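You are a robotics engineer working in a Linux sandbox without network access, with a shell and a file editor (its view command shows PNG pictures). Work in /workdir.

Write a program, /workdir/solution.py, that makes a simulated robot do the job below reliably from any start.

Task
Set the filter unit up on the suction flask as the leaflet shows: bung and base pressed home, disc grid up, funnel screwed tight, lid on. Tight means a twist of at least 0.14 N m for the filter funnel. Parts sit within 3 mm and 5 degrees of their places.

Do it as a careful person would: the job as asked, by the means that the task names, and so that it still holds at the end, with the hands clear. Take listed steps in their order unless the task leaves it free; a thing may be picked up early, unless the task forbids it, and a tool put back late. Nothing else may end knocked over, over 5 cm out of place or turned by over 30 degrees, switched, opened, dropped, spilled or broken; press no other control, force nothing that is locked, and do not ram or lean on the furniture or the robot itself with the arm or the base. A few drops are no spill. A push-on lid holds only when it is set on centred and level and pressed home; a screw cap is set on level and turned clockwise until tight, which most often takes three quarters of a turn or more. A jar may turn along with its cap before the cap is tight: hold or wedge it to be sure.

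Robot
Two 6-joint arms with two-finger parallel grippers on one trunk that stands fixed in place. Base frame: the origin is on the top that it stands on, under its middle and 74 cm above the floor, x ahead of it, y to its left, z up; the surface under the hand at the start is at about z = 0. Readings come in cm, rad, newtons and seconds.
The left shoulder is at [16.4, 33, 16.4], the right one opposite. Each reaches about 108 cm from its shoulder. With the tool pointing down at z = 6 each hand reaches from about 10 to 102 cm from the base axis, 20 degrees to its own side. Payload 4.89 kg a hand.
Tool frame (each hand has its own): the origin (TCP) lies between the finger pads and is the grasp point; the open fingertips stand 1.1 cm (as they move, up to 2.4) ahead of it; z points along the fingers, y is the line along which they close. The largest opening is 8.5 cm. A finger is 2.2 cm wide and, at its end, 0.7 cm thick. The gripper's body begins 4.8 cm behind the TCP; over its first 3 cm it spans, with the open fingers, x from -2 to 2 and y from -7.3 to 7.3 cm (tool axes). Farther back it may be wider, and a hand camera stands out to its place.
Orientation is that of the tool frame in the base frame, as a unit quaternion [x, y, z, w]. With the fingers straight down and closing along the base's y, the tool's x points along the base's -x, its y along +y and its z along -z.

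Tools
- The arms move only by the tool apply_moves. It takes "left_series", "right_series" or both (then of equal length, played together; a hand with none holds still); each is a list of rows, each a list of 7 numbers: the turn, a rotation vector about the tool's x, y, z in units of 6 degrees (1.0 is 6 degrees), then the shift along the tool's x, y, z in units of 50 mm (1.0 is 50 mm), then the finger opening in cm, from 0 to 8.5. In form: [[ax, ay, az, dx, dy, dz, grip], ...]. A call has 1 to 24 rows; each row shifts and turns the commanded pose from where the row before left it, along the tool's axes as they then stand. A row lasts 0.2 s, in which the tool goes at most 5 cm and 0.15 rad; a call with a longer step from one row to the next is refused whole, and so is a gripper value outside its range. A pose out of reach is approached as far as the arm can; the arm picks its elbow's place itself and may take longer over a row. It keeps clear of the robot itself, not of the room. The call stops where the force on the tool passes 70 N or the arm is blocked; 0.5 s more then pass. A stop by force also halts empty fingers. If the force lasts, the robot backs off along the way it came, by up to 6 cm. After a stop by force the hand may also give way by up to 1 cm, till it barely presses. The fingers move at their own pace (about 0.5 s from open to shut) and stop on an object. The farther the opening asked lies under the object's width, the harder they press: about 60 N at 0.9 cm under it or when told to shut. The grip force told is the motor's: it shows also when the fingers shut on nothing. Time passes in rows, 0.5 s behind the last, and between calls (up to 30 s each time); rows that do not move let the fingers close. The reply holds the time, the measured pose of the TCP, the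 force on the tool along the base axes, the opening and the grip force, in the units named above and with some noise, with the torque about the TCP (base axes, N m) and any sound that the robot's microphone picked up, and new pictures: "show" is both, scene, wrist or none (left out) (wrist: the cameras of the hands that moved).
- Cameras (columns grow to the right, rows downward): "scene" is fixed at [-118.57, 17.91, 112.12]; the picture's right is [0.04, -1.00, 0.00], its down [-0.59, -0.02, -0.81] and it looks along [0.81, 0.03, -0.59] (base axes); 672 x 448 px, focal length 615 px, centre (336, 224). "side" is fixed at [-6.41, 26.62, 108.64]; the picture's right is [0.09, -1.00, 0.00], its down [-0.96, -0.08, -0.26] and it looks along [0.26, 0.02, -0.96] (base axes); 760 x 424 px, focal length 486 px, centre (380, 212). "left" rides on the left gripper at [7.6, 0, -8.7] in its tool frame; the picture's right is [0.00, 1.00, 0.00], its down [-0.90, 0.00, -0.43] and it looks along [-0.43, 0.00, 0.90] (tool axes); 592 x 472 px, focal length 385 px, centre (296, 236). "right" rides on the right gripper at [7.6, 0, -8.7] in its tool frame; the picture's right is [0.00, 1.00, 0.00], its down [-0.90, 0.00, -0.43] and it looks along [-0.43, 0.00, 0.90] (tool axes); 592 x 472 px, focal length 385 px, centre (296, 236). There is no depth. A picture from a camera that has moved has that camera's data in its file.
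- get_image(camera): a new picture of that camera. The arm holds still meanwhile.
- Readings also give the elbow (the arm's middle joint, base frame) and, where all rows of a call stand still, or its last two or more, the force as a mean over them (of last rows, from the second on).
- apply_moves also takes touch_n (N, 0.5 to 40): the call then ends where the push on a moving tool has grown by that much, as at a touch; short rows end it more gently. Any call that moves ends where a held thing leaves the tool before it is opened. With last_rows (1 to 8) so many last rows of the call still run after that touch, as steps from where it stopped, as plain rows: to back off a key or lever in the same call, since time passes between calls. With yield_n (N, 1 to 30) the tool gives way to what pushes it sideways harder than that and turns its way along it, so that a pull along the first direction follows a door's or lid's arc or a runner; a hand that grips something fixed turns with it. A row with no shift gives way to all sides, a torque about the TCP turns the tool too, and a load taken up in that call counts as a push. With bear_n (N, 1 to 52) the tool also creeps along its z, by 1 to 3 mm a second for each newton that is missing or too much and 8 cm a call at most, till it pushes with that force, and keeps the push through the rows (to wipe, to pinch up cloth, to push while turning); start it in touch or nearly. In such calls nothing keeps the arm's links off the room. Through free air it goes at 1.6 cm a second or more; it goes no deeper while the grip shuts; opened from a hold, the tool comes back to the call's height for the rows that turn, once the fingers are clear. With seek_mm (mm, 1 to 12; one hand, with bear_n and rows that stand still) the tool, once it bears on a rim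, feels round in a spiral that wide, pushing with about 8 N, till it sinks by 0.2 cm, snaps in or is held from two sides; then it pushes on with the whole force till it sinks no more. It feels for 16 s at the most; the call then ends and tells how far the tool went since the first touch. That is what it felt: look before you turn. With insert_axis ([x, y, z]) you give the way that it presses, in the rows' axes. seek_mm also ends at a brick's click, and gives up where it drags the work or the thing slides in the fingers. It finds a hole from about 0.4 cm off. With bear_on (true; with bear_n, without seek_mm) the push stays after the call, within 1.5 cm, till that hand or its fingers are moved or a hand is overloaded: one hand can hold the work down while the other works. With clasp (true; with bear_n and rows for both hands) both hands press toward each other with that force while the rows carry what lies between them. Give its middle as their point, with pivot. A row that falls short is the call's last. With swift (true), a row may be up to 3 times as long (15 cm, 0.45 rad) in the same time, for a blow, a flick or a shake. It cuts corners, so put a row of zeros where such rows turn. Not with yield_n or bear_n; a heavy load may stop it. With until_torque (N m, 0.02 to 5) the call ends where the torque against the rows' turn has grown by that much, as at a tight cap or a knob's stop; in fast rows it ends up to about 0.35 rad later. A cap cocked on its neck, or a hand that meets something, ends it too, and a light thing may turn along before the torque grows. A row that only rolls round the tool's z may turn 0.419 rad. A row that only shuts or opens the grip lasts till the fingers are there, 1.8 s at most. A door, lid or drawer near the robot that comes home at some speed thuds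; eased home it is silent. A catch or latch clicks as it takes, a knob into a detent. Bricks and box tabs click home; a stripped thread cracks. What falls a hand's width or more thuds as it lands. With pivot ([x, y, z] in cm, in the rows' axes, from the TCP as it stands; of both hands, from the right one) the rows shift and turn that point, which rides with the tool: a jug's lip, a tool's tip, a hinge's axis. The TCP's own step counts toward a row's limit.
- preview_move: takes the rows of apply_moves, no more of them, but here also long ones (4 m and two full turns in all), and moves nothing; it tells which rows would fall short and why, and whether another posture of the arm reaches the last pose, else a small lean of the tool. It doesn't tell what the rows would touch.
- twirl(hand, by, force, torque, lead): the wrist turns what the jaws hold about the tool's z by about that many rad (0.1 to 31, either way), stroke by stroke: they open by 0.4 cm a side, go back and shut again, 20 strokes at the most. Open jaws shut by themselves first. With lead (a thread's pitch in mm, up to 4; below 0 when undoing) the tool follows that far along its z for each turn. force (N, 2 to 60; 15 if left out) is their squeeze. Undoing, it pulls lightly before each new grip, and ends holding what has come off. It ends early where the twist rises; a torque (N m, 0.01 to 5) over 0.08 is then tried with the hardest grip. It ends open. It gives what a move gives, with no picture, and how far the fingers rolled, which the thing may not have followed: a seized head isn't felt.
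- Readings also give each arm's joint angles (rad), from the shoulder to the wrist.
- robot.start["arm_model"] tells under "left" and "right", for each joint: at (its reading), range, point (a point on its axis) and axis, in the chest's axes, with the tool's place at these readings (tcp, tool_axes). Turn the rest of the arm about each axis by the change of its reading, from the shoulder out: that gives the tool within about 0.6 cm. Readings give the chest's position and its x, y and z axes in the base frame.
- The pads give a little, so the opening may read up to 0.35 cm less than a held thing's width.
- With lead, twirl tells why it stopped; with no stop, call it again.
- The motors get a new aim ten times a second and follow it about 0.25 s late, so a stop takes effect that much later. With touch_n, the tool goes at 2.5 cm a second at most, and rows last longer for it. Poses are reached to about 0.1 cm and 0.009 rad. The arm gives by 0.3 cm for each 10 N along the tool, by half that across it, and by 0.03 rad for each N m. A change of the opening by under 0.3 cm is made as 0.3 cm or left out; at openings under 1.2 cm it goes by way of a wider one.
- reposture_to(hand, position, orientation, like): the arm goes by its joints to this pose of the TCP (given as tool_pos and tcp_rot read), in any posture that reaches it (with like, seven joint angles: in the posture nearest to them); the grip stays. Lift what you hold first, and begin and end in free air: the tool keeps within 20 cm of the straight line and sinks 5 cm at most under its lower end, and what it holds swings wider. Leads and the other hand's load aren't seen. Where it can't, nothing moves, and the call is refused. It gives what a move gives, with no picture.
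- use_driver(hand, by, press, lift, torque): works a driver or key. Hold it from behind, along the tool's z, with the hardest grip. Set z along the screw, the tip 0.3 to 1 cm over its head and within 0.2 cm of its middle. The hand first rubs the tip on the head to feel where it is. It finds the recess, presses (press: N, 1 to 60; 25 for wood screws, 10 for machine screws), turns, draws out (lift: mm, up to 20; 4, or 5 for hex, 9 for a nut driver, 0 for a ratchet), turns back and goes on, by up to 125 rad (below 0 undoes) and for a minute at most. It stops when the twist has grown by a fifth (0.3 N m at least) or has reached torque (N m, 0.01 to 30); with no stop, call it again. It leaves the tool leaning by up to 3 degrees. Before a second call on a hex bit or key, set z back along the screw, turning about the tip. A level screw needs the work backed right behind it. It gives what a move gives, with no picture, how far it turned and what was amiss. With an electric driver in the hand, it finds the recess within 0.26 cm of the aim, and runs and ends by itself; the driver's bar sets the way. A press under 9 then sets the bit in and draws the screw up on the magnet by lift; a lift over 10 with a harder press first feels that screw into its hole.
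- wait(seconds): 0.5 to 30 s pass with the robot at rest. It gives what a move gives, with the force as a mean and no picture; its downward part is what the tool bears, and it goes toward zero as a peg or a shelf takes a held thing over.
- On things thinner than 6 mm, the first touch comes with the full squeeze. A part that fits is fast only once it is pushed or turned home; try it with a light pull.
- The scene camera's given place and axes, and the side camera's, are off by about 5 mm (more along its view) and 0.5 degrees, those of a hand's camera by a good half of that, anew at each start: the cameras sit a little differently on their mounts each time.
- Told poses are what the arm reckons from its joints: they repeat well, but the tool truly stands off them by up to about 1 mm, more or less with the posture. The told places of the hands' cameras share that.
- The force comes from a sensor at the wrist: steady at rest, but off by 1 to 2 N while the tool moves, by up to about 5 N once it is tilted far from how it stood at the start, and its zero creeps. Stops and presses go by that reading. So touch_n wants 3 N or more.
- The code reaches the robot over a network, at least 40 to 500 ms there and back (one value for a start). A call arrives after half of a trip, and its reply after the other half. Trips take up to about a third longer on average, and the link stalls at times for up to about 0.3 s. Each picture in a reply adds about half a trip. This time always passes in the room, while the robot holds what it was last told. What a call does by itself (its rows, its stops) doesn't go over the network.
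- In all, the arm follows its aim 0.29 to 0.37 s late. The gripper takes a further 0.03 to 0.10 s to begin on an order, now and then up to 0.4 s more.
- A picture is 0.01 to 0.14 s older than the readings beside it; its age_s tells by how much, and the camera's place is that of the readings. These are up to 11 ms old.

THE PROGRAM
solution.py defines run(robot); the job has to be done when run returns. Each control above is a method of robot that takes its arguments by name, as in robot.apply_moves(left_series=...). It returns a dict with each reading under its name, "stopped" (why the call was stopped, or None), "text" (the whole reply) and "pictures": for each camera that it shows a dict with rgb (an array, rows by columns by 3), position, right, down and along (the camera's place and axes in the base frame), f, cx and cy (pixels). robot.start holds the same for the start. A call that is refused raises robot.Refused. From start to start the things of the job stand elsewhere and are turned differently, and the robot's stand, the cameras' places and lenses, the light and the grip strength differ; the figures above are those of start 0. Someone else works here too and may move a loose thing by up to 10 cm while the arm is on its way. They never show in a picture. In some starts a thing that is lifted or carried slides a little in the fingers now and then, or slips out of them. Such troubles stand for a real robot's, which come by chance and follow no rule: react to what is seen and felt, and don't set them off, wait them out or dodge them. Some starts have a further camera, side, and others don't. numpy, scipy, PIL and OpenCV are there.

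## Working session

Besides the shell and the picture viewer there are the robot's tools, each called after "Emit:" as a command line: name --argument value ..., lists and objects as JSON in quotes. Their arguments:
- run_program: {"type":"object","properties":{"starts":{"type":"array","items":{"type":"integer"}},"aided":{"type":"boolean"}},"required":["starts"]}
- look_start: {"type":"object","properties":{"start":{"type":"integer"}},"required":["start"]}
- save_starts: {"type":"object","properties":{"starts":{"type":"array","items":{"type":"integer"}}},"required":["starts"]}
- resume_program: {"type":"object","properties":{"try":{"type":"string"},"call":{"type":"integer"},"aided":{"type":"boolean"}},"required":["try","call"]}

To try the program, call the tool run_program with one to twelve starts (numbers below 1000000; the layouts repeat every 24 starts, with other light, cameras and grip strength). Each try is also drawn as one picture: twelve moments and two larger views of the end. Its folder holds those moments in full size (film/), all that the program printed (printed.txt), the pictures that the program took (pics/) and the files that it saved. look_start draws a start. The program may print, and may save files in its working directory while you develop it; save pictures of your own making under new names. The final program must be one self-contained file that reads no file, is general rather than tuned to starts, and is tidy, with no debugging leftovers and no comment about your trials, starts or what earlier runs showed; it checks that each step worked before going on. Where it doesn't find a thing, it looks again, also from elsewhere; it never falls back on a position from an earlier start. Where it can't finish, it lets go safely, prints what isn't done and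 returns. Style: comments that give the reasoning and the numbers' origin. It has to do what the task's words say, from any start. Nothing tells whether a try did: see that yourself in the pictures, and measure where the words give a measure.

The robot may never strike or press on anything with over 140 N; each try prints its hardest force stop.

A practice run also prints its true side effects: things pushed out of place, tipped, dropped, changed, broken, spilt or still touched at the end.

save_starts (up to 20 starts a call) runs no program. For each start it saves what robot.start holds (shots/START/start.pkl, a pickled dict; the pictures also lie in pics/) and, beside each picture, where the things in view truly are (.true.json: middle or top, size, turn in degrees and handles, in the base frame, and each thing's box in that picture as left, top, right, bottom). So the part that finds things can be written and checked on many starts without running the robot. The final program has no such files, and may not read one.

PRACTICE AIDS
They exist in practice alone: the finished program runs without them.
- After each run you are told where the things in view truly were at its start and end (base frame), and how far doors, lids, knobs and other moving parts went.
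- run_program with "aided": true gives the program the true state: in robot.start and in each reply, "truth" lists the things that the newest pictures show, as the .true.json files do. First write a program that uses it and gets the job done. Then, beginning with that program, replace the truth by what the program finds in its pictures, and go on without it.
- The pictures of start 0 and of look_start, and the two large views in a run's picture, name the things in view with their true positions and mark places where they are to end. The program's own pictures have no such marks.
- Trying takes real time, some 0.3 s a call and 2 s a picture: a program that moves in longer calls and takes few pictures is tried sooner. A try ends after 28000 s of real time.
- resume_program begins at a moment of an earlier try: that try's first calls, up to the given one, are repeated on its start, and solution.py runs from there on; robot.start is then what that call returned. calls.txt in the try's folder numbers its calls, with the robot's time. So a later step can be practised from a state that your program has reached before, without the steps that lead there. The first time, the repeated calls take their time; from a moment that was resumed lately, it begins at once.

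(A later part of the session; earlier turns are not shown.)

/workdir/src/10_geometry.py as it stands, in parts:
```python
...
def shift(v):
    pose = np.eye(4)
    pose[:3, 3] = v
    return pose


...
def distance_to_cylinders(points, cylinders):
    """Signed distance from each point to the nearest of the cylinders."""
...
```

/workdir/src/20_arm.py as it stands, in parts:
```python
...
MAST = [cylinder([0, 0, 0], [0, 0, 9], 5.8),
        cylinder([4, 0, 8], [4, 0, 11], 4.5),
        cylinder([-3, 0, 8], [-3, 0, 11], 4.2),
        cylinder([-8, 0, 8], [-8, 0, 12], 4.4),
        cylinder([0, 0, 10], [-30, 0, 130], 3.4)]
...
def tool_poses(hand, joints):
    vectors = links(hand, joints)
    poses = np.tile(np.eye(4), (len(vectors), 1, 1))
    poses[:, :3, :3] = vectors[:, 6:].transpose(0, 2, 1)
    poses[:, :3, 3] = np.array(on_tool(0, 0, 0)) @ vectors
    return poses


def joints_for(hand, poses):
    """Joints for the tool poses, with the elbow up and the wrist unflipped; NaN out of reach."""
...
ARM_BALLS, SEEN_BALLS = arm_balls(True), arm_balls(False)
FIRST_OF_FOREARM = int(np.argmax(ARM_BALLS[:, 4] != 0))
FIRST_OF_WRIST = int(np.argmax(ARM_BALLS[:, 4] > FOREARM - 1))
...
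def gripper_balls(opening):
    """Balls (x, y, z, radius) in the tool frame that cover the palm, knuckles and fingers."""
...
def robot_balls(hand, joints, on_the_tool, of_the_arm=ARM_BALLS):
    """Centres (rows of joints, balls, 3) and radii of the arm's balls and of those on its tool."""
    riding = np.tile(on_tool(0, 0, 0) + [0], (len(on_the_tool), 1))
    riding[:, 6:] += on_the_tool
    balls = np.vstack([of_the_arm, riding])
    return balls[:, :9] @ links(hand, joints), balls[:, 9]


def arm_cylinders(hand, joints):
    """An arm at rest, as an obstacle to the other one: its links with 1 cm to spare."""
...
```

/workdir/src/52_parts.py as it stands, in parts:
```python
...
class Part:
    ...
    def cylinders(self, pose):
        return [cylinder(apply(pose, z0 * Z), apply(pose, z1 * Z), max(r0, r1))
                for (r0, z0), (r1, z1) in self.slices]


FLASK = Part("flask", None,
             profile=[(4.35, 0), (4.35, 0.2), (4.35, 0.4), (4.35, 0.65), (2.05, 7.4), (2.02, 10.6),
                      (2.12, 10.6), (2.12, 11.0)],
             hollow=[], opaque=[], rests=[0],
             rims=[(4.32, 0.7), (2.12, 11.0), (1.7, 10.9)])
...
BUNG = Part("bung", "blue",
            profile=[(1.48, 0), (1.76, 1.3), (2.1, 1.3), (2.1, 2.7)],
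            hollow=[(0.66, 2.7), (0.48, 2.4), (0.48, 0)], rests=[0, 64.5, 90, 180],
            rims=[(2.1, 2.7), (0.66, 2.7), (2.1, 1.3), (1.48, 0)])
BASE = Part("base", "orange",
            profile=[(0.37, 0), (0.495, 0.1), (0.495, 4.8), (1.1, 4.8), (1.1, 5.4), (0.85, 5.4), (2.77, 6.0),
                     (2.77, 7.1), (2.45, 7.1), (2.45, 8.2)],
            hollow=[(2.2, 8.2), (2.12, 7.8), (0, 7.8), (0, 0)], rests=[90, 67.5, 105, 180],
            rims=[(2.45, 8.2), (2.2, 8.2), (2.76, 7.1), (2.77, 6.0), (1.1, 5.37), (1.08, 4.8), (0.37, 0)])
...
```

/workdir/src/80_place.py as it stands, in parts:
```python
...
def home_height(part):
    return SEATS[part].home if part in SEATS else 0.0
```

```bash
cd /workdir; cat src/84_grasp.py; ls runs | tail -20; cat dev/ck.py dev/harness.py
```

```text
# ---------------------------------------------------------------------------
# Choosing the hand and the hold, and where to change them if need be.
# ---------------------------------------------------------------------------

STAND_OFF = 6.0     # from here the hand goes straight in, with the part in the middle of its picture
HOVER = 3.0         # and from this height a part is let straight down
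REGRASP = 8.0       # the cost of a change of grip; an unhandy hold or a tight corner costs 1 to 3
# tool is the tool's pose in the part's frame, joints the posture from which it goes in.
Way = collections.namedtuple("Way", "cost hand hold tool joints")


class Planner:
    """The ways to take one part and to set it somewhere, as things stand now."""

    def __init__(self, place, part, failures, by_touch=False):
        self.place, self.part, self.failures, self.by_touch = place, part, failures, by_touch
        self.work = [flat(place.last_seen[FLASK]), place.last_seen[part]]
        self.parked = {hand: place.parking(hand, self.work) for hand in HANDS}
        self.swing = {hand: place.swing(hand) for hand in HANDS}

    def space(self, hand, width, pose, rise):
        shut = gripper_balls(width)     # the tips move forward as the fingers close
        return Space(hand, self.parked[OTHER[hand]], self.place.obstacles(self.part), self.place.bench.field,
                     self.place.rig.bumps[hand], min(width + PLAY, WIDE_OPEN), shut[shut[:, 3] < 0.5],
                     self.part.cylinders(pose) + self.part.cylinders(shift(rise * Z) @ pose), self.by_touch)

    def ways(self, hand, hold, pose, rise, setting, sides=24):
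        """The sides from which a hold can be taken at a pose, or given up there; the best first.

        The empty hand moves along its fingers, the loaded one straight up or down by rise.
        """
        grasps = np.array([turn(side * Z) for side in circle(sides)]) @ hold.tool
        tools = pose @ grasps
        # The fingers point no higher than level, and close along a line that is roughly level.
        usable = (tools[:, 2, 2] < 0.05) & (np.abs(tools[:, 2, 1]) < 0.6)
        grasps, tools = grasps[usable], tools[usable]
        if not len(tools):
            return []
        runs = np.stack([tools @ shift(-STAND_OFF * Z), tools @ shift(-STAND_OFF / 2 * Z), tools,
                         shift(rise / 2 * Z) @ tools, shift(rise * Z) @ tools], 1)
        space = self.space(hand, hold.width, pose, rise)
        joints, least = space.rate(runs[:, ::-1] if setting else runs, self.swing[hand])
        found = []
        for grasp, tool, run in zip(grasps[least > 0], tools[least > 0], joints[least > 0]):
            cramped = np.mean(np.clip(2.5 - space.clearance(run), 0, None) ** 2) / 2
            # The last joint needs some way left for corrections.
            cramped += 3 * max(0.0, np.abs(run[:, 5]).max() - 2.7)
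            far = self.place.remoteness(hand, run[0], self.place.rig.joints(hand)) / 150
            # Whatever the lean, the fingers don't go a third time to where they have failed.
            failed = sum(norm(tool[:3, 3] - other[:3, 3]) < 2.5 and abs(tool[:3, 1] @ other[:3, 1]) > 0.95
                         for other in self.failures)
            if failed < 2:
                found.append(Way(cramped + far + 4 * abs(tool[2, 1]) + 4 * failed, hand, hold, grasp, run[0]))
        return sorted(found, key=cost_of)

    def takings(self, hand, hold, pose, sides=24):
        return self.ways(hand, hold, pose, lift_of(self.part, pose), False, sides)

    def also_at(self, ways, pose):
        """Those ways of taking the part that would serve at that other pose as well."""
        others = {key: self.takings(*key, pose) for key in {(way.hand, way.hold) for way in ways}}
        return [way for way in ways if any(np.allclose(way.tool, other.tool) for other in others[way.hand, way.hold])]

    def releases(self, hand, hold, pose, felt=0.2):
        """The last bit of the way down is left to the sense of touch."""
        return self.ways(hand, hold, shift(felt * Z) @ pose, HOVER - felt, True)

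    def seatings(self, hand, hold):
        seat = SEATS[self.part]
        # Fingertips may come down on the seat's rim, so the last bit is left to the sense of touch.
        foot = seat.loose + 0.4
        return self.ways(hand, hold, shift(self.work[0] + foot * Z), seat.rim + HOVER - foot, True)

    def direct(self):
        """For each hand and hold that can set the part on its seat, the cost of that."""
        return {(hand, hold): hold.cost + ways[0].cost for hand in HANDS for hold in HOLDS[self.part]
                if hold.cost is not None for ways in [self.seatings(hand, hold)] if ways}

    def free_spots(self):
        """A few places with room all round."""
        place = self.place
        room = np.min([place.bench.field[:, :, 1], place.bench.field[:, :, 12] - 5,
                       distance_to_cylinders(PLACES + Z, place.obstacles(self.part)),
                       distance_to_cylinders(PLACES + Z, MAST) - 5,
                       distance_to_cylinders(PLACES + Z, COLUMN["left"] + COLUMN["right"]) - 10], 0)
        room = place.top * np.minimum(room, 14) - 0.02 * norm(PLACES - self.work[1])
        for _ in range(6):
            if room.max() > 5:
                spot = PLACES.reshape(-1, 3)[np.argmax(room)]
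                room[within(14, spot)] = 0
                yield spot

    def layings(self):
        """Pairs of a pose in which to let the part go, and the pose in which it then rests."""
        part = self.part
        # A flat part that is let go on its edge, leaning, tips onto its foot: a way to turn it over.
        tilts = {BUNG: [(0, 0), (90, 90)], BASE: [(90, 90)], DISC: [(0, 0), (45, 0), (90, 90)],
                 FUNNEL: [(0, 0), (91, 91)], LID: [(0, 0), (45, 0), (75, 0)]}[part]
        for spot, (released, rest) in itertools.product(self.free_spots(), tilts):
            for yaw in circle(8 if released else 1):
                yield part.resting(spot, released * DEG, yaw), part.resting(spot, rest * DEG, yaw)

    def detours(self):
        """What each hand and hold costs, with up to three changes of grip; and where to change."""
        @functools.cache
        def reachable(pose):
            return {(hand, hold): ways[0].cost for hand in HANDS for hold in HOLDS[self.part]
                    for ways in [self.takings(hand, hold, np.reshape(pose, (4, 4)), 8)] if ways}

        costs, layings = dict(self.direct), list(self.layings())
        for _ in range(3):
            onward = [min((cost + costs.get(key, np.inf) for key, cost in reachable(tuple(rest.flat)).items()),
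                          default=np.inf) + 4 * angle(released[:3, 2], rest[:3, 2]) for released, rest in layings]
            for rest_cost, (released, _) in zip(onward, layings):
                for key, cost in reachable(tuple(released.flat)).items():
                    costs[key] = min(costs.get(key, np.inf), REGRASP + cost + rest_cost)
        return costs, [(cost, *laying) for cost, laying in zip(onward, layings) if cost < np.inf]

    def grasps(self):
        """The ways to take the part from which it can reach its seat; the best first."""
        pose = self.place.poses[self.part]
        takings = [way for hand in HANDS for hold in HOLDS[self.part] for way in self.takings(hand, hold, pose)]

        def rated(costs):
            ways = [way._replace(cost=way.cost + costs.get((way.hand, way.hold), np.inf)) for way in takings]
            return sorted((way for way in ways if way.cost < np.inf), key=cost_of)

        ways = rated(self.direct)
        if takings and (not ways or ways[0].cost > REGRASP + 4):
            ways = rated(self.detours[0])
        return ways or self.makeshift_grasps(pose)

    def makeshift_grasps(self, pose):
        """Ways to take the part with any hold in which it can be laid down to advantage."""
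        found = []
        for hand, hold in itertools.product(HANDS, makeshifts(self.part)):
            ways = self.takings(hand, hold, pose, 48)
            if ways and any(self.releases(hand, hold, released) for _, released, _ in self.detours[1]):
                found += ways
        return sorted(found, key=cost_of)

    def pushes(self, start, direction, least, most):
        """Ways to run the fingertips along the bench, each with how many cm it gets."""
        for hand, rake in itertools.product(HANDS, RAKES):
            # The fingers are not to lean over what they push.
            ways = [way for way in self.ways(hand, rake, shift(start), 0.0, False, 16)
                    if way.tool[:3, 2] @ direction > -0.25]
            for length in range(2, most + 1, 2):
                if ways:
                    ends = shift(start + length * direction) @ [way.tool for way in ways]
                    room = self.space(hand, rake.width, shift(start), 0.0).rate(
                        np.stack([ends, ends @ shift(-STAND_OFF * Z)], 1), self.swing[hand])[1]
                    ways = list(itertools.compress(ways, room > 0))
                    yield from ((way, length) for way in ways if length >= least)

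    def shoves(self):
        """Ways to push the part to where it has more room: each with its beginning and its course."""
        place, part, pose = self.place, self.part, self.place.poses[self.part]
        middle = flat(part.middle(pose))
        outline = apply(pose, np.vstack([ring(radius, height, 12) for radius, height in part.profile])) - middle
        for direction in map(heading, circle(16)):
            track = middle + np.outer(np.arange(10), direction) + Z
            room = np.minimum(place.bench.field[cells(track)],
                              distance_to_cylinders(track, place.obstacles(part) + FIXTURES))
            free = int(np.cumprod((room > min(room[0] - 0.4, 5)) & (place.top[cells(track[:, :2])] > 0)).sum())
            # The middle of the fingertips comes down 2.5 cm behind the part; they meet it after about 1.
            start = middle + (np.min(outline @ direction) - 2.5) * direction
            for way, length in self.pushes(start, direction, 4, free) if free >= 4 else ():
                # Pushing with both fingers' narrow sides keeps a round thing on course.
                cost = way.cost + 2 * abs(way.tool[:3, 1] @ direction) - min(room[length - 1], 10) - length / 5
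                if room[length - 1] > room[0] + 1:
                    yield way._replace(cost=cost), start, length * direction


def crampedness(place, spot):
    """The cost of turning the funnel by half a turn, if the flask stood at that spot."""
    trial = place.supposing(spot, PARTS[:PARTS.index(FUNNEL) + 1])
    planner = Planner(trial, FUNNEL, [])
    options = [planner.ways(hand, TWIST, trial.poses[FUNNEL], HOVER, False) for hand in HANDS]
    return min((ways[11].cost for ways in options if len(ways) > 11), default=np.inf)


def removal(planner, wanted=None):
    """A way to take the flask by its neck, and a short step that gives the arms room; None if there is none.

    They need room to work on it, and to take the wanted part, if there is one.
    """
    place, here = planner.place, planner.work[0]
    others = FIXTURES + [c for part, pose in place.poses.items() if norm(flat(pose[:3, 3]) - here) > 1
                         for c in part.cylinders(pose)]
    takings = sorted((way for hand in HANDS for hold in HOLDS[FLASK]
                      for way in planner.takings(hand, hold, shift(here))), key=cost_of)
    for distance in (4.0, 8.0, 12.0):
        tracks = here + np.linspace(0, ring(distance, 0, 12), 7) + Z
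        room = np.minimum(place.bench.field[cells(tracks)], distance_to_cylinders(tracks, others)) - FLASK.radius
        free = (room[-1] > 1) & (room.min(0) > min(room[0, 0] - 0.1, 1))
        spots = flat(tracks[-1])[free & (place.top[cells(tracks[-1, :, :2])] > 0)]
        costs = np.array([crampedness(place, spot) for spot in spots])
        for spot in spots[np.argsort(costs)[:np.isfinite(costs).sum()]]:
            trial, ways = place.supposing(spot, place.stack), takings
            there = Planner(trial, FLASK, [])
            for point in (spot, (here + spot) / 2):
                ways = there.also_at(ways, shift(point))
            if ways and (wanted is None or Planner(trial, wanted, planner.failures).grasps()):
                return ways[0], spot - here
    return None


def cost_of(way):
    return way.cost


def lift_of(part, pose):
    """How far to lift a part straight up. An upright base has its stem in a hole."""
    return 0.6 if part is FLASK else 7.0 if part is BASE and pose[2, 2] > 0.9 else HOVER
080_start2434
081_start1015
082_start1015
083_start3000
083_start3001
083_start3002
083_start3003
083_start3004
083_start3005
083_start3006
083_start3010
084_start3007
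084_start3008
084_start3009
084_start3011
084_start3012
084_start3013
084_start3014
084_start3015
085_start3012
from t_find import *
import harness
def ck(r,n):
    job=pickle.load(open(f'/workdir/runs/{r}/ck_{n}.pkl','rb')); harness.relink(job); return job
def mapimg(pl,marks=(),scale=5):
    H=pl.bench.heights; im=cv2.applyColorMap(np.uint8(np.clip(H*9,0,255)),cv2.COLORMAP_JET); im[H==0]=90; im[(H>pl.bench.measured())]//=2
    im=cv2.resize(im,None,fx=scale,fy=scale,interpolation=0)
    px=lambda p:(int((p[1]-GRID_LOW[1]+.5)*scale),int((p[0]-GRID_LOW[0]+.5)*scale))
    for p,P in pl.poses.items(): cv2.circle(im,px(p.middle(P)),int(p.radius*scale),(255,255,255),1); cv2.putText(im,p.name[:2],px(p.middle(P)),0,.4,(255,255,255))
    for b in pl.rig.balls():
        if b[2]<20: cv2.circle(im,px(b),int(b[3]*scale),(0,0,0),1)
    for m in marks: cv2.circle(im,px(m),3,(255,0,255),-1)
    return im[20*scale:150*scale,35*scale:215*scale]
def lean(hold): return round(np.arctan2(-hold.tool[0,2],-hold.tool[2,2])/DEG)
def why(P,pose,holds,hands=HANDS):
  for h in hands:
    for hold in holds:
        tools=pose@np.array([turn(s*Z) for s in circle(24)])@hold.tool
        tools=tools[(tools[:,2,2]<.05)&(abs(tools[:,2,1])<.6)]
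        if not len(tools): continue
        runs=np.stack([tools@shift(-6*Z),tools@shift(-3*Z),tools,shift(1.5*Z)@tools,shift(3*Z)@tools],1)
        sp=P.space(h,hold.width,pose,3); J,l=sp.rate(runs,P.swing[h]); k=np.argmax(l)
        if l[k]>-9:
            c,g=sp.gaps(J[k]); i,b=np.unravel_index(np.argmin(g),g.shape); print(h,hold.width,lean(hold),l[k].round(2),'step',i,'ball',b,c[i,b],J[k,2])
def pics(run,rig,near=None,within_=40):
    import glob,json; V=[]
    for f in sorted(glob.glob(f'/workdir/runs/{run}/pics/*.json')):
        if 'true' in f: continue
        c=json.load(open(f)); name=f.split('_')[-1][:-5]
        if name not in HANDS or near is not None and norm(np.array(c['position'])-near)>within_: continue
        v=View(name,cv2.imread(f[:-4]+'png')[...,::-1].copy(),frame(c['position'],c['along'],c['right']),float(c['f']),np.array([c['cx'],c['cy']])-.5,FIXED_BALLS); v.pose=v.told@rig.mount[name]; v.file=f.split('/')[-1]; V.append(v)
    return V
# dev wrapper: logs, checkpoints, resume
import sys,os; sys.path.insert(0,'/workdir/dev')
from exp import *
import lib, traceback
from t_map import draw
from mont import mont
class Spy:
    def __init__(s,robot,n=0): s.r=robot; s.start=robot.start; s.Refused=robot.Refused; s.n=n; s.T={}; s.upd(robot.start)
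    def upd(s,r): s.T.update({t['name']:t for t in r.get('truth',[])})
    def __getattr__(s,k):
        f=getattr(s.r,k)
        def g(**kw):
            if DROP and k=='apply_moves' and len(kw)==1 and job.place.load:
                (h,(part,_)),=job.place.load.items(); rows=kw.get(h+'_series')
                if rows and DROP.get(part.name) and np.any(np.array(rows)[:,:6]):
                    n=DROP[part.name]; DROP[part.name]=max(0,n-len(rows))
                    if n<=len(rows):
                        rows=[list(x) for x in rows[:n+1]]; g0=rows[0][6]
                        for x in rows[max(0,n-2):]: x[6]=min(8.5,g0+2.0)
                        s.n+=2; f(**{h+'_series':rows}); r=dict(f(**{h+'_series':[[0]*6+[g0]]*3})); s.upd(r)
                        r['stopped']='the held thing left the tool'; log('DROPPED left the tool [\'',part.name,r[h+'_tool_pos']); return r
            s.n+=1; r=f(**kw); s.upd(r)
            if 'left_joint angles' in r: print(s.n,k,r['left_joint angles'],r['right_joint angles'],r['left_opening'],r['right_opening'],file=open('joints.txt','a'))
            if k!='get_image':
                h='left' if 'left_series' in kw else 'right'; opt={a:b for a,b in kw.items() if 'series' not in a}
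                extra=[l for l in r['text'].split('\n') if not l.startswith(('left_','right_','chest','time','left joints','right joints'))]
                rows=kw.get(h+'_series',[[0]*7])
                if opt or extra or (not np.any(np.array(rows)[:,:6]) and r[h+'_gripper_force']>2): log(f"  {h[0]} {opt} n{len(rows)} g{rows[-1][6]:.1f}",r[h+'_tool_pos'],'F',r[h+'_force'],'M',r[h+'_moment'],'op',r[h+'_opening'],r[h+'_gripper_force'],[e.replace('the force on the tool changed by as much as was asked','TOUCH').split('; the commanded')[0].replace('stopped in row','st').replace(f' ({h} hand)','')[:170] for e in extra] or '')
            return r
        return g
spy=None; t0=time.time(); fitn=[0]
def log(*a):
    with open('log.txt','a') as f: print(f'[{spy.n} {time.time()-t0:.0f}s]',*a,file=f)
def true(part):
    t=spy.T.get(NAMES[part.name]); return f"TRUE {t['centre']} y{t['yaw']} t{t['tilt']} z{t['foot_top_z'][0]}" if t else ''
def say(part,P): return f"{part.middle(P)} tilt {angle(P[:3,2],Z)/DEG:.1f} z {P[2,3]:.2f}"
def short(a):
    if isinstance(a,Part): return a.name
    if isinstance(a,str): return a
    if isinstance(a,Way): return f"way({a.hand} {np.arctan2(-a.hold.tool[0,2],-a.hold.tool[2,2])/DEG:.0f} c{a.cost:.1f})"
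    return ''
def trace(cls,name):
    f=getattr(cls,name)
    def g(self,*a,**k):
        log(name,*[x for x in map(short,a) if x]); return f(self,*a,**k)
    setattr(cls,name,g)
lastfit=[]
def save_fit(tag,fit):
    pickle.dump((fit.pose,fit.views),open(f'fit_{spy.n:04d}_{tag}.pkl','wb'))
    try: cv2.imwrite(f'fit_{spy.n:04d}_{tag}.jpg',mont([cv2.resize(draw(v,[fit],2,30),(330,330)) for v in fit.views[-3:]],3))
    except Exception as e: log('nodraw',e)
def instrument():
    View.__getstate__=lambda s:{k:v for k,v in s.__dict__.items() if k not in('edges','colours')}
    Rig.__getstate__=lambda s:{k:({a:b for a,b in v.items() if a!='pictures'} if k=='readings' else v) for k,v in s.__dict__.items() if k!='robot'}
    Job.__getstate__=lambda s:{k:v for k,v in s.__dict__.items() if k!='troubles'}
    fi=Fit.__init__
    def init(s,*a,**k): fi(s,*a,**k); lastfit[:]=lastfit[-3:]+[s]
    Fit.__init__=init
    for n in 'pick_up grip deliver lay_down set_on press_home screw_tight let_go locate withdraw set_aside shove'.split(): trace(Job,n)
    for n in 'search lose'.split(): trace(Workplace,n)
    def after(cls,name,fn):
        f=getattr(cls,name)
        def g(self,*a,**k):
            r=None
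            try: r=f(self,*a,**k); return r
            finally: fn(self,r,*a)
        setattr(cls,name,g)
    def conf(s,r,part,views,*a):
        f=lastfit[-1]; log('confirm',part.name,r,len(views),'m%.2f s%.2f n%d'%(getattr(f,'merit',-1),f.support,f.count),say(part,f.pose),true(part)); save_fit('c'+part.name,f)
    after(Workplace,'confirm',conf)
    def insp(s,r,part,views,*a):
        f=min(lastfit[-3:],key=lambda f:unlikeness(f.pose,s.place.poses.get(part,lastfit[-1].pose))); log('inspect',r,part.name,len(views),'s%.2f n%d'%(f.support,f.count),say(part,f.pose),true(part)); save_fit('i'+part.name,f)
    after(Job,'inspect',insp)
    def hold(s,r,hand):
        view=lastfit[-1].views[0]; part,h=s.place.load[view.name]; f=min(lastfit[-3:],key=lambda f:norm((f.pose-view.tool@inv(h.tool)).ravel()))
        log('hold',part.name,['%.2f'%x.support for x in lastfit[-3:] if x.views[0] is view],f.count,f.offset*f.spread*[1,1,1,57,57,57],say(part,f.pose),true(part)); save_fit('h'+part.name,f)
    after(Job,'check_hold',hold)
    after(Groping,'missed',lambda s,r,o:log('    MISS',o,'z %.2f'%job.held_pose(*job.place.load)[2,3],'next',s.best()))
    lg=Job.let_go
    def let_go(s,hand):
        if hand in s.place.load: log('    PUT',s.place.load[hand][0].name,s.held_pose(hand)[:3,3]-flat(s.place.last_seen[FLASK]))
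        return lg(s,hand)
    Job.let_go=let_go
    after(Workplace,'accept',lambda s,r,part,views,*a:log('spot',part.name,r,len(views),say(part,s.poses[part]) if r else '',true(part)))
    after(Survey,'cover',lambda s,r,*a:pickle.dump((s.views,[s.rig.latest[c] for c in s.rig.fixed_cameras],dict(spy.T)),open(f'sv_{spy.n}.pkl','wb')))
    sg=lib.sightings
    def sight(part,*a,**k):
        F=sorted(sg(part,*a,**k),key=lambda f:-f.merit); log('  sightings',[(round(f.merit,2),*map(int,part.middle(f.pose)[:2]),int(angle(f.pose[:3,2],Z)/DEG)) for f in F[:3]]); return F
    lib.sightings=sight
    def checkpoint(s,*a): pickle.dump(s,open(f'ck_{spy.n}.pkl','wb')); log('CHECKPOINT')
    m=Job.mount
    def mount(s,part):
        if part in s.place.stack: return
        if part.name==STOP[0]: checkpoint(s); raise SystemExit
        checkpoint(s)
        try: return m(s,part)
        except Exception as e:
            log('SETBACK',repr(e)); STOP[1]-=1
            if STOP[1]<0: print('too many',repr(e)); traceback.print_exc(file=open('log.txt','a')); raise SystemExit
            raise
    Job.mount=mount
STOP=[None,3]; DROP={}
def relink(job):
    Hold.askew=False
    N={p.name:p for p in PARTS}
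    def fix(x):
        if isinstance(x,Part): return N[x.name]
        if type(x) is dict: return {fix(k):fix(v) for k,v in x.items()}
        if type(x) in(list,tuple,set): return type(x)(fix(v) for v in x)
        return x
    for o in job,job.place: o.__dict__.update(fix(o.__dict__))
    job.place.__dict__.setdefault('mapped_without',{BASE:1}); job.place.__dict__.setdefault('handled',set(PARTS[1:len(job.place.stack)+1])); [job.place.__dict__.setdefault(k,np.zeros(GRID_SIZE[:2],bool)) for k in('bare','cluttered')]; job.place.bench.__dict__.setdefault('origins',np.zeros(len(job.place.bench.points))); job.place.bench.__dict__.setdefault('stations',1); job.place.__dict__.setdefault('dead_ends',{h:[] for h in HANDS})
def first_sight(job,run):
    o=job.rig.__dict__.pop('open_handed',None)
    if o: job.rig.picture_sum={h:sum(v.rgb.astype(np.float32) for v in o[h]) for h in o}; job.rig.picture_count={h:len(o[h]) for h in o}
    import glob,re
    if job.place.bare.any() or job.place.top is None: return
    n=sorted(int(re.search(r'ck_(\d+)',f)[1]) for f in glob.glob(f'/workdir/runs/{run}/ck_*'))[1]
    j=pickle.load(open(f'/workdir/runs/{run}/ck_{n}.pkl','rb')); relink(j)
    V=[v for h in HANDS for v in j.rig.open_handed[h][2::3]]
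    r=roughness(V); t=((r>ROUGH)|(j.place.bench.measured()>2))&(distance_to_cylinders(PLACES+Z,j.place.obstacles()+MAST)>3); job.place.cluttered=ndimage.grey_closing(t,7); job.place.bare=(r>0)&~job.place.cluttered
def main(robot,resume=None,stop=None,setbacks=3,drop=()):
    global spy,t0,job
    np.set_printoptions(legacy='1.25'); t0=time.time()
    STOP[:]=stop,setbacks; rng=np.random.default_rng(int(np.sum(robot.start['pictures']['scene']['rgb'])) if robot.start.get('pictures',{}).get('scene') else 0); DROP.update({p:int(rng.integers(7,28)) for p in drop})
    if not hasattr(Job,'_i'): instrument(); Job._i=1
    try:
        if resume:
            spy=Spy(robot,resume[1]); job=pickle.load(open(f'/workdir/runs/{resume[0]}/ck_{resume[1]}.pkl','rb')); job.rig.robot=spy; relink(job); first_sight(job,resume[0]); job.troubles=(Setback,robot.Refused)
        else: spy=Spy(robot); job=Job(spy)
        job.run()
    except SystemExit: pass
    print('stack',len(job.place.stack),'calls',spy.n,'real',round(time.time()-t0),'cpu',round(time.process_time()),'MB',__import__('resource').getrusage(0).ru_maxrss//1024)
```

```bash
cd /workdir; ls runs/084_start3012 runs/085_start3012; sed -n 222,245p runs/084_start3012/calls.txt | cut -c1-400; cat runs/084_start3012/printed.txt; ls runs/084_start3012/film; cat src/80_place.py
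```

```text
runs/084_start3012:
calls.txt
film
film.png
pics
printed.txt
solution.py

runs/085_start3012:
calls.txt
film
film.png
printed.txt
solution.py
222 450.2 s apply_moves
223 451.3 s apply_moves
224 452.9 s apply_moves
225 454.8 s apply_moves
226 455.3 s get_image
227 469.1 s apply_moves
228 474.7 s apply_moves
229 477.9 s apply_moves
230 479.4 s apply_moves
231 485.0 s apply_moves
232 488.7 s apply_moves
233 490.2 s apply_moves
234 492.4 s apply_moves
235 493.7 s apply_moves
236 500.1 s apply_moves
237 505.3 s apply_moves
238 512.0 s apply_moves
239 517.3 s apply_moves
240 524.6 s apply_moves
241 530.2 s apply_moves
242 537.5 s apply_moves
243 543.1 s apply_moves
244 549.7 s apply_moves
245 554.7 s apply_moves
Trouble with the disc: the right forearm leant on something, up to 14 N.
Trouble with the disc: the right forearm leant on something, up to 12 N.
Trouble with the disc: the right forearm leant on something, up to 10 N.
Trouble with the disc: the right forearm leant on something, up to 10 N.
Trouble with the disc: the right forearm leant on something, up to 10 N.
Trouble with the disc: the right forearm leant on something, up to 10 N.
Trouble with the disc: the right forearm leant on something, up to 10 N.
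Trouble with the disc: the right forearm leant on something, up to 10 N.
Trouble with the disc: the right forearm leant on something, up to 10 N.
Trouble with the disc: the right forearm leant on something, up to 10 N.
Trouble with the disc: the right forearm leant on something, up to 10 N.
Trouble with the disc: the right forearm leant on something, up to 10 N.
Not done: disc, funnel, lid
00_0s.png
01_19s.png
02_49s.png
03_85s.png
04_119s.png
05_159s.png
06_191s.png
07_254s.png
08_323s.png
09_424s.png
10_530s.png
11_637s.png
# ---------------------------------------------------------------------------
# What is known of the workplace, and getting about in it.
# ---------------------------------------------------------------------------

# The merit from which a fit counts as the part. Glass and amber plastic show few of their edges.
CONVINCING = {FLASK: 0.2, BUNG: 0.45, BASE: 0.42, DISC: 0.6, FUNNEL: 0.33, LID: 0.55}


class Workplace:
    def __init__(self, robot):
        self.rig = Rig(robot)
        self.bench = BenchMap()
        self.poses = {}         # of the parts that rest somewhere, as far as they are known
        self.last_seen = {}     # for each part, a point near which to look for it
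        self.mapped_without = {}    # for a part that was taken up, how far the map had got by then
        self.handled = set()    # the parts that have been taken up
        self.stack = [FLASK]    # what has been put together
        self.load = {}          # for a hand that holds something: the part and the hold
        self.top = None         # the cells where there surely is bench
        # Those where other things stood at first, and those that were seen to be without any.
        self.cluttered = self.bare = np.zeros(GRID_SIZE[:2], bool)
        self.berth = 2.5        # the room that a travelling arm leaves, where it can
        self.dead_ends = {hand: [] for hand in HANDS}       # postures to which no way was found
        self.bench.clear(self.rig.balls(ARM_BALLS))
        self.bench.update()

    # Moving about

    def shape(self, part):
        """The cylinders of a part where it rests. The flask may turn, so its barb may point any way."""
        barb = apply(self.poses[part], BARB_HEIGHT * Z)
        return (part.cylinders(self.poses[part])
                + [cylinder(barb - 0.5 * Z, barb + 0.5 * Z, BARB_REACH)] * (part is FLASK))

    def obstacles(self, without=None):
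        # Fingers that take the flask by its neck also lie against the bung, but keep off the barb.
        found = [c for part in self.poses for c in self.shape(part)
                 if part is not without and (part, without) != (BUNG, FLASK)]
        if without is FLASK:
            found.append(self.shape(FLASK)[-1])
        if FLASK not in self.poses and self.bench.flask_found:
            # It is gone from its place, by 10 cm at most.
            middle = flat(self.last_seen[FLASK])
            top = home_height(self.stack[-1]) + self.stack[-1].height
            found.append(cylinder(middle - 50 * Z, middle + top * Z, 10 + FLASK.radius))
        return found

    def space(self, hand):
        load = ()
        if hand in self.load:
            part, hold = self.load[hand]
            load = balls_along(part.cylinders(inv(hold.tool)))
        return Space(hand, self.rig.joints(OTHER[hand]), self.obstacles(), self.bench.field,
                     self.rig.bumps[hand], self.rig.opening(hand), load)

    def swing(self, hand):
        """How far the first joint can turn either way. Its housing is low, and has no way round anything."""
        now, space, ends = self.rig.joints(hand), self.space(hand), []
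        for way in (-0.05, 0.05):
            postures = now + np.outer(np.arange(100), [way, 0, 0, 0, 0, 0])
            room = space.gaps(postures)[1][:, HOUSING]
            ends.append(postures[np.minimum.accumulate(room) > min(0.0, room[0]) - 0.2][-1, 0])
        return ends

    def reach(self, hand, goal):
        """Goes to a posture, if there is a way."""
        corners = find_route(self.space(hand), self.rig.joints(hand), goal, self.berth)
        for corner in corners[1:]:      # it comes to rest at each, so that none is cut
            self.rig.go(hand, corner)
        return bool(corners)

    def travel(self, hand, goals):
        """Goes to the first of a few postures to which there is a way, and tells which."""
        for k, goal in enumerate(itertools.islice(goals, 4)):
            if self.reach(hand, goal):
                return k
            self.dead_ends[hand].append(goal)
        raise Setback(f"the {hand} arm has no free way")

    def remoteness(self, hand, joints, near):
        """How far a posture is from another, in cm; much more where a way to one like it was sought in vain."""
        return norm((joints - near) * LEVER) + 300 * sum(norm((joints - goal) * LEVER) < 50
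                                                         for goal in self.dead_ends[hand])

    def parking(self, hand, points):
        """A posture that takes up little room, as far from some points as the upper arm is free to go."""
        now = self.rig.joints(hand)
        space = Space(hand, lookout(-1.0, 0.0), self.obstacles(), self.bench.field, self.rig.bumps[hand], WIDE_OPEN)
        above = np.vstack([flat(point) + np.outer([5, 20, 40, 60], Z) for point in points])

        def worth(joints):
            distances = distance_to_cylinders(above, arm_cylinders(hand, joints))
            return np.minimum(distances, 30).mean() - 2 * abs(joints[0] - now[0]) - 2 * abs(joints[1])

        return max(leeway(space, now, 1.0), key=worth, default=now)

    def park(self, hand, points):
        """Takes an arm out of the way as far as it can. The other one may have to make way for that."""
        if not self.retreat(hand, points) and self.retreat(OTHER[hand], [shoulder_of(hand)]):
            self.retreat(hand, points)

    def retreat(self, hand, points):
        goal = self.parking(hand, points)
        return norm(goal - self.rig.joints(hand)) < 0.05 or self.reach(hand, goal)

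    # Looking

    def look(self, hand):
        view = self.rig.look(hand)
        view.held = self.carried(hand, view.tool)
        return view

    def carried(self, hand, tool):
        return [(part.bulk, tool @ inv(hold.tool)) for holder, (part, hold) in self.load.items()
                if holder == hand]

    def in_sight(self, view, point, share=1.0):
        """Whether a view shows a part at that point, with nothing before that share of its outline."""
        around = point + ring(2.8, 0, 8)
        before = view.held + [(part.bulk, pose) for part, pose in self.poses.items()
                              if norm(flat(part.middle(pose) - point)) > 4]
        return view.shows(around).all() and share <= np.mean(
            ~view.hidden(around, before) & ~screened(around, view.eye, self.bench.heights))

    def viewpoints(self, hand, point, distance, near, earlier):
        """Postures that show a point, unlike the earlier views; those closest to near first."""
        attitudes = [frame(point, np.sin(lean) * heading(bearing) - np.cos(lean) * Z, heading(bearing + roll))
                     for bearing in circle(12) for lean in (0.2, 0.55, 0.9) for roll in circle(4)]
        attitudes.append(tool_poses(hand, near)[0] @ CAMERA)
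        attitudes[-1][:3, 3] = point
        # The point is to lie above the picture's middle, away from the fingers, or else beside a load.
        sights = [[0, 0.15, -1]] + ([[0.45, 0.2, -1], [-0.45, 0.2, -1]] if hand in self.load else [])
        cameras = np.array([attitude @ shift(distance * unit(np.array(sight)))
                            for attitude in attitudes for sight in sights])
        joints, room = self.space(hand).rate((cameras @ inv(CAMERA))[:, None], self.swing(hand))
        trial = copy.copy(self.rig.latest[hand])
        left = sorted(np.flatnonzero(room > 0.2), key=lambda k: self.remoteness(hand, joints[k, 0], near))
        for share in (1.0, 0.75, 0.5):      # what lies against something else shows whole from nowhere
            for k in list(left):
                trial.pose, trial.balls = cameras[k], self.rig.balls(**{hand: joints[k, 0]})
                trial.held = self.carried(hand, cameras[k] @ inv(CAMERA))
                if self.in_sight(trial, point, share):
                    left.remove(k)
                    if all(angle(view.eye - point, trial.eye - point) > 0.7 for view in earlier):
                        yield joints[k, 0]

    def look_at(self, hand, point, distance, near=None, earlier=()):
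        near = self.rig.joints(hand) if near is None else near
        self.travel(hand, self.viewpoints(hand, point, distance, near, earlier))
        return self.look(hand)

    def look_closely(self, point, distance):
        """Two views of a point from different sides, or one where there is no more room."""
        for hand in sorted(HANDS, key=lambda hand: norm(self.rig.pose(hand)[:3, 3] - point)):
            views = []
            with contextlib.suppress(Setback):
                for _ in range(2):
                    views.append(self.look_at(hand, point, distance, earlier=views))
            if views:
                return views
        raise Setback("no camera gets a close look")

    def neighbours(self, part):
        """The other parts that are near enough to hide some of it. Glass hides nothing."""
        return [(other.solid, pose) for other, pose in self.poses.items() if other not in (part, FLASK)
                and norm(flat(other.middle(pose) - part.middle(self.poses[part]))) < 12]

    def note(self, part, pose):
        """Records a part's pose. What has been put together moves as one."""
        self.poses[part], self.last_seen[part] = pose, part.middle(pose)
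        for other in self.stack if part in self.stack else ():
            self.poses[other] = shift(flat(part.middle(pose)) + home_height(other) * Z)
            self.last_seen[other] = other.middle(self.poses[other])

    def supposing(self, spot, stack):
        """The workplace as it would be with that stack at that spot."""
        trial = copy.copy(self)
        trial.poses, trial.last_seen, trial.stack = dict(self.poses), dict(self.last_seen), stack
        trial.note(FLASK, shift(spot))
        return trial

    def lose(self, part):
        for lost in self.stack if part in self.stack else [part]:
            self.poses.pop(lost, None)

    def ground(self, part, point, radius):
        """The cells near a point on which a part could lie within reach: not those under a leaflet."""
        reach = np.any([within(100, shoulder_of(hand)) for hand in HANDS], 0)
        width = 9 if part in self.stack else 3      # the stack is tall itself, but narrower than this
        return reach & within(radius, point) & (ndimage.grey_erosion(self.bench.measured(), width) < 13)

    def newcomers(self, views, region, centre):
        """Where something unknown lies on bench that was bare at first; the nearest few."""
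        free = distance_to_cylinders(PLACES + Z, self.obstacles() + FIXTURES) > 2
        spots = patches(region & free & self.bare & (roughness(views) > ROUGH))
        return sorted(spots, key=lambda spot: norm(spot - centre))[:4]

    def credit(self, part, point):
        """Other kits have things that look much like a dropped part, but those were there all along."""
        cell = cells(point[:2])
        return 1.0 + (part in self.handled) * (0.3 * self.bare[cell] - 0.3 * self.cluttered[cell])

    def candidates(self, part, views, centre, radius):
        """What looks at least a little like the part in the views, round a point; the likeliest first."""
        standing = home_height(part) if part in self.stack else None
        region = self.ground(part, centre, radius)
        hints = self.newcomers(views, region, centre) if standing is None else []
        taken = [other.middle(pose) for other, pose in self.poses.items()
                 if other is not part and other not in self.stack]
        fits = []
        for fit in sightings(part, views, region, self.bench.measured(), standing, hints):
            middle = part.middle(fit.pose)
            fit.merit *= self.credit(part, middle)
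            if fit.merit > 0.55 * CONVINCING[part] and all(norm(middle - other) > 3 for other in taken):
                fits.append(fit)
        return sorted(fits, key=lambda fit: (fit.merit < CONVINCING[part],
                                             0.003 * norm(part.middle(fit.pose) - centre) - fit.merit))

    def accept(self, part, fits):
        """Takes the first of some fits for the part, if it is convincing. Tells whether it is."""
        found = bool(fits) and fits[0].merit >= CONVINCING[part]
        if found:
            self.note(part, fits[0].pose)
            self.bench.flask_found |= part is FLASK
        if FLASK in self.poses:
            for known in self.poses:
                self.bench.forget(self.shape(known), self.mapped_without.get(known, 0))
            self.bench.update()
        return found

    def spot(self, part, views, centre, radius):
        """Looks for a part in the views, round a point. Tells whether it shows."""
        return self.accept(part, self.candidates(part, views, centre, radius))

    def rise(self, hand):
        """Before anything has been seen, the one way that is sure to be free is up."""
        pan, lift, elbow, _, wrist, roll = self.rig.joints(hand)
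        if UPPER_ARM * np.sin(lift) + FOREARM * np.sin(lift + elbow) + WRIST_LINK < 0 or wrist < 0:
            # Plans know no arm that reaches back over its shoulder, or that has its wrist flipped.
            self.rig.reposture(hand, lookout(pan, max(lift, -0.3), roll, LOOKOUT + 10))
        now = self.rig.joints(hand)
        for joints in np.linspace(now, lookout(*now[[0, 1, 5]]), 3)[1:]:
            self.rig.go(hand, joints)
            self.bench.look_through(self.rig.look(hand))

    def look_round(self):
        """Maps the bench and finds the parts."""
        rig = self.rig
        for hand in HANDS:
            self.rise(hand)
        for camera in rig.fixed_cameras:
            self.bench.look_through(rig.look(camera))
        self.bench.update()
        scene = rig.latest["scene"]
        focus = scene.at_height(scene.centre, 8.0)      # this camera is aimed at the job
        self.last_seen = dict.fromkeys(PARTS, focus)
        wanted = 1.0 * within(40, focus) + within(60, focus)
        survey = Survey(rig, self.bench, self.space)
        # Once the flask is found, the arms may move more freely and see the rest.
        for stops in (6, 8):
            survey.cover(wanted, stops, focus)
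            self.spot(FLASK, survey.views, focus, 75)
        survey.cover(0 * wanted, 8, focus)      # what is left in doubt round the shoulders
        for part in SEATS:
            self.spot(part, survey.views, focus, 75)
        self.top = self.between_things(focus)
        rough = roughness(survey.views)
        things = (rough > ROUGH) | (self.bench.measured() > 2)
        things &= distance_to_cylinders(PLACES + Z, self.obstacles() + FIXTURES) > 3
        self.cluttered = ndimage.grey_closing(things, 7)
        self.bare = (rough > 0) & ~self.cluttered

    def between_things(self, focus):
        """The bench is convex, so it lies under the hull of all that stands on it."""
        standing = (self.bench.measured() > 2) & within(60, focus)
        for point in [np.zeros(3), *map(shoulder_of, HANDS), *self.last_seen.values()]:
            standing |= within(5, point)
        hull = cv2.convexHull(cv2.findNonZero(standing.astype(np.uint8)))
        return cv2.fillConvexPoly(np.zeros(GRID_SIZE[:2], np.uint8), hull, 1)

    def search(self, part):
        """Looks for a part from new places, farther and farther round where it was last seen."""
        centre = self.last_seen[part]
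        survey, tried = Survey(self.rig, self.bench, self.space), []
        for hand in HANDS:
            self.park(hand, [centre])
            if hand not in self.load:
                self.rig.set_grip(hand, WIDE_OPEN)      # takes the fingers out of the picture's middle
        for radius, times, stops in ((22, 2, 3), (45, 3, 7), (100, 3, 14)):
            survey.cover(times * 1.0 * within(radius, centre), stops, centre)
            # Any one of the parts that have been put together tells where they all are.
            for sought in self.stack if part in self.stack else [part]:
                for fit in self.candidates(sought, survey.views, centre, radius + 5)[:3]:
                    if all(norm(fit.pose[:3, 3] - other) > 3 for other in tried):
                        tried.append(fit.pose[:3, 3])
                        if self.follow_up(sought, fit):
                            return
        raise Missing(f"the {part.name} is nowhere to be seen")

    def follow_up(self, part, fit):
        """Takes a close look at what seemed like the part from afar. Tells whether it is there."""
        if part in self.stack and self.accept(part, [fit]):
            return True     # nothing else looks like that, and it stands in one way only
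        point = part.middle(fit.pose)
        try:
            views = self.look_closely(point, 30.0)
        except (Blocked, Slipped):
            raise
        except Setback:
            return self.accept(part, [fit])
        return self.spot(part, views, point, 8)

    def confirm(self, part, views, off=0.4):
        """Refines the pose of a resting part. Tells whether it still is about where it was."""
        fit = fit_on_bench(part, self.poses[part], views, off, 0.15 * off, self.neighbours(part))
        if fit.count < 30 and any(view.held for view in views):
            return True     # it is hidden by what the hand carries, so the last sight of it stands
        # In the stack, the other parts cover much of its colour.
        if (fit.support > 0.3 if part in self.stack
                else fit.merit * self.credit(part, fit.pose[:3, 3]) > 0.8 * CONVINCING[part]):
            self.note(part, fit.pose)
            return True
        return False


def home_height(part):
    return SEATS[part].home if part in SEATS else 0.0
```

View /workdir/runs/084_start3012/film.png

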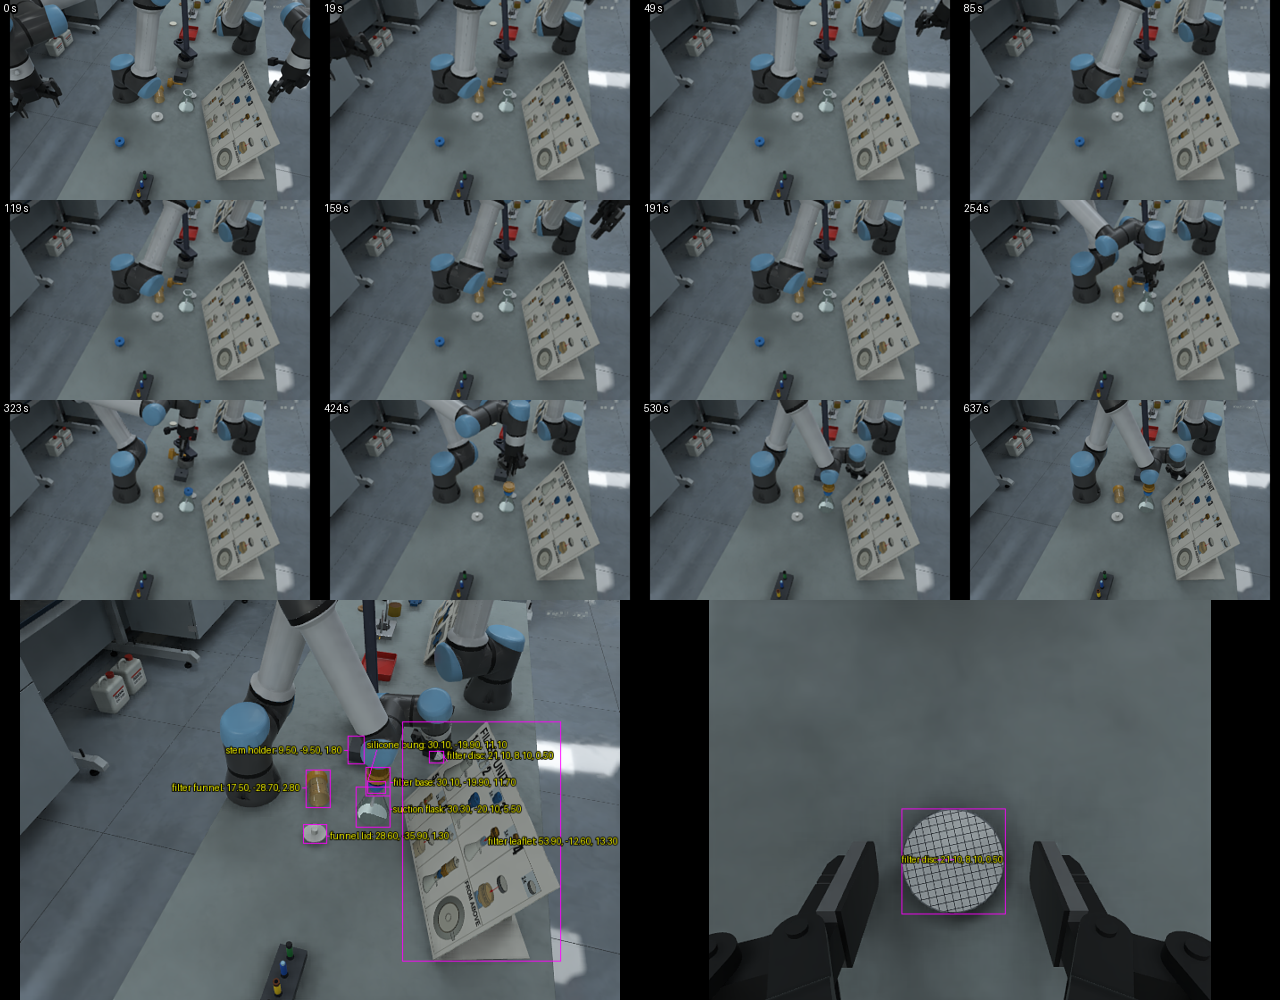

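```bash
cd /workdir/dev; cat probe.py; cat > t_3012.py <<'E'
from ck import *
q=np.array([0.768,0.302,2.306,2.745,1.066,1.85]); ql=np.array([0.192,-0.03,0.726,0.691,1.573,-2.962])
P=tool_poses('right',q)[0]; print(P)
foot=np.array([30.2,-19.8,0])
obs={p.name:p.cylinders(shift(foot+home_height(p)*Z)) for p in (FLASK,BUNG,BASE)}
obs['mast']=MAST; obs['left']=arm_cylinders('left',ql)
for dz in (0,-0.8,-1.2):
    j=joints_for('right',shift(dz*Z)@P)
    c,r=robot_balls('right',j,gripper_balls(4))
    c=c[0]
    print(dz,j)
    for n,o in obs.items():
        g=distance_to_cylinders(c,o)-r; k=np.argmin(g); print('  ',n,k,c[k],r[k],g[k])
print(FIRST_OF_FOREARM,FIRST_OF_WRIST,len(ARM_BALLS))
print(np.c_[c,r][FIRST_OF_FOREARM:len(ARM_BALLS)])
E
python3 t_3012.py
```

```text
def run(robot):
    print("\n".join(l for l in robot.start["text"].split("\n") if not l.startswith(("left_", "chest")) or "joint ang" in l))
[[-0.43  0.87 -0.25 21.2 ]
 [ 0.75  0.5   0.43  7.58]
 [ 0.5  -0.   -0.87  3.61]
 [ 0.    0.    0.    1.  ]]
0 [0.77 0.3  2.31 2.74 1.07 1.85]
   flask 30 [ 28.76 -19.04  23.66] 6.0 6.656469345092773
   bung 30 [ 28.76 -19.04  23.66] 6.0 5.2564697265625
   base 30 [ 28.76 -19.04  23.66] 6.0 1.8564691543579102
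   mast 45 [18.07  1.62  9.86] 2.1 7.560391807556153
   left 53 [17.81  5.07  6.25] 1.3 14.8461181640625
-0.8 [0.77 0.32 2.31 2.77 1.07 1.85]
   flask 30 [ 28.77 -19.03  22.86] 6.0 5.8629913330078125
   bung 30 [ 28.77 -19.03  22.86] 6.0 4.462991714477539
   base 30 [ 28.77 -19.03  22.86] 6.0 1.0629911422729492
   mast 45 [18.07  1.62  9.06] 2.1 7.560390853881836
   left 53 [17.81  5.07  5.45] 1.3 15.16602439880371
-1.2 [0.77 0.34 2.31 2.78 1.07 1.85]
   flask 30 [ 28.78 -19.03  22.47] 6.0 5.466131210327148
   bung 30 [ 28.78 -19.03  22.47] 6.0 4.066131591796875
   base 30 [ 28.78 -19.03  22.47] 6.0 0.6661310195922852
   mast 45 [18.07  1.62  8.66] 2.1 7.560391807556153
   left 53 [17.81  5.07  5.05] 1.3 15.333514404296874
21 30 43
[[ 16.91 -30.49  53.08   5.3 ]
 [ 18.25 -29.2   49.63   5.3 ]
 [ 19.58 -27.91  46.18   5.3 ]
 [ 20.92 -26.62  42.73   5.3 ]
 [ 22.26 -25.32  39.28   5.3 ]
 [ 23.6  -24.03  35.83   5.3 ]
 [ 24.93 -22.74  32.38   5.3 ]
 [ 26.27 -21.45  28.93   5.3 ]
 [ 27.61 -20.16  25.48   5.3 ]
 [ 28.78 -19.03  22.47   6.  ]
 [ 30.68 -20.66  22.03   4.5 ]
 [ 28.04 -17.93  22.03   4.5 ]
 [ 25.27 -15.05  22.03   4.5 ]
 [ 22.49 -12.17  22.03   4.5 ]
 [ 18.7  -11.11  21.75   4.8 ]
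 [ 21.55  -8.35  22.3    4.8 ]
 [ 24.4   -5.6   22.85   4.8 ]
 [ 27.95  -4.05  25.82   4.3 ]
 [ 27.08  -2.55  22.78   4.3 ]
 [ 26.2   -1.04  19.75   4.3 ]
 [ 25.2    0.69  16.28   4.3 ]
 [ 24.33   2.19  13.25   4.3 ]]
```

```bash
cd /workdir; cat > dev/probe.py <<'E'
import numpy as np
from scipy.spatial.transform import Rotation as R
def show(r):
    print(r['right_tool_pos'], r['right_joint angles'], r['right_force'], [l for l in r['text'].split('\n') if not l.startswith(('left_','right_','chest','time'))])
def run(robot):
    r=robot.start; show(r)
    Rm=R.from_quat(r['right_tcp_rot']).as_matrix()
    g=r['right_opening']
    r=robot.apply_moves(right_series=[[0]*6+[g]]*3); show(r)
    for k in range(6):
        r=robot.apply_moves(right_series=[[0,0,0,*map(float,Rm.T@[0,0,.15/5]),g],[0]*6+[g]]); show(r)
        r=robot.apply_moves(right_series=[[0]*6+[g]]*2); show(r)
E
cp dev/probe.py solution.py
```

```text
(no output)
```

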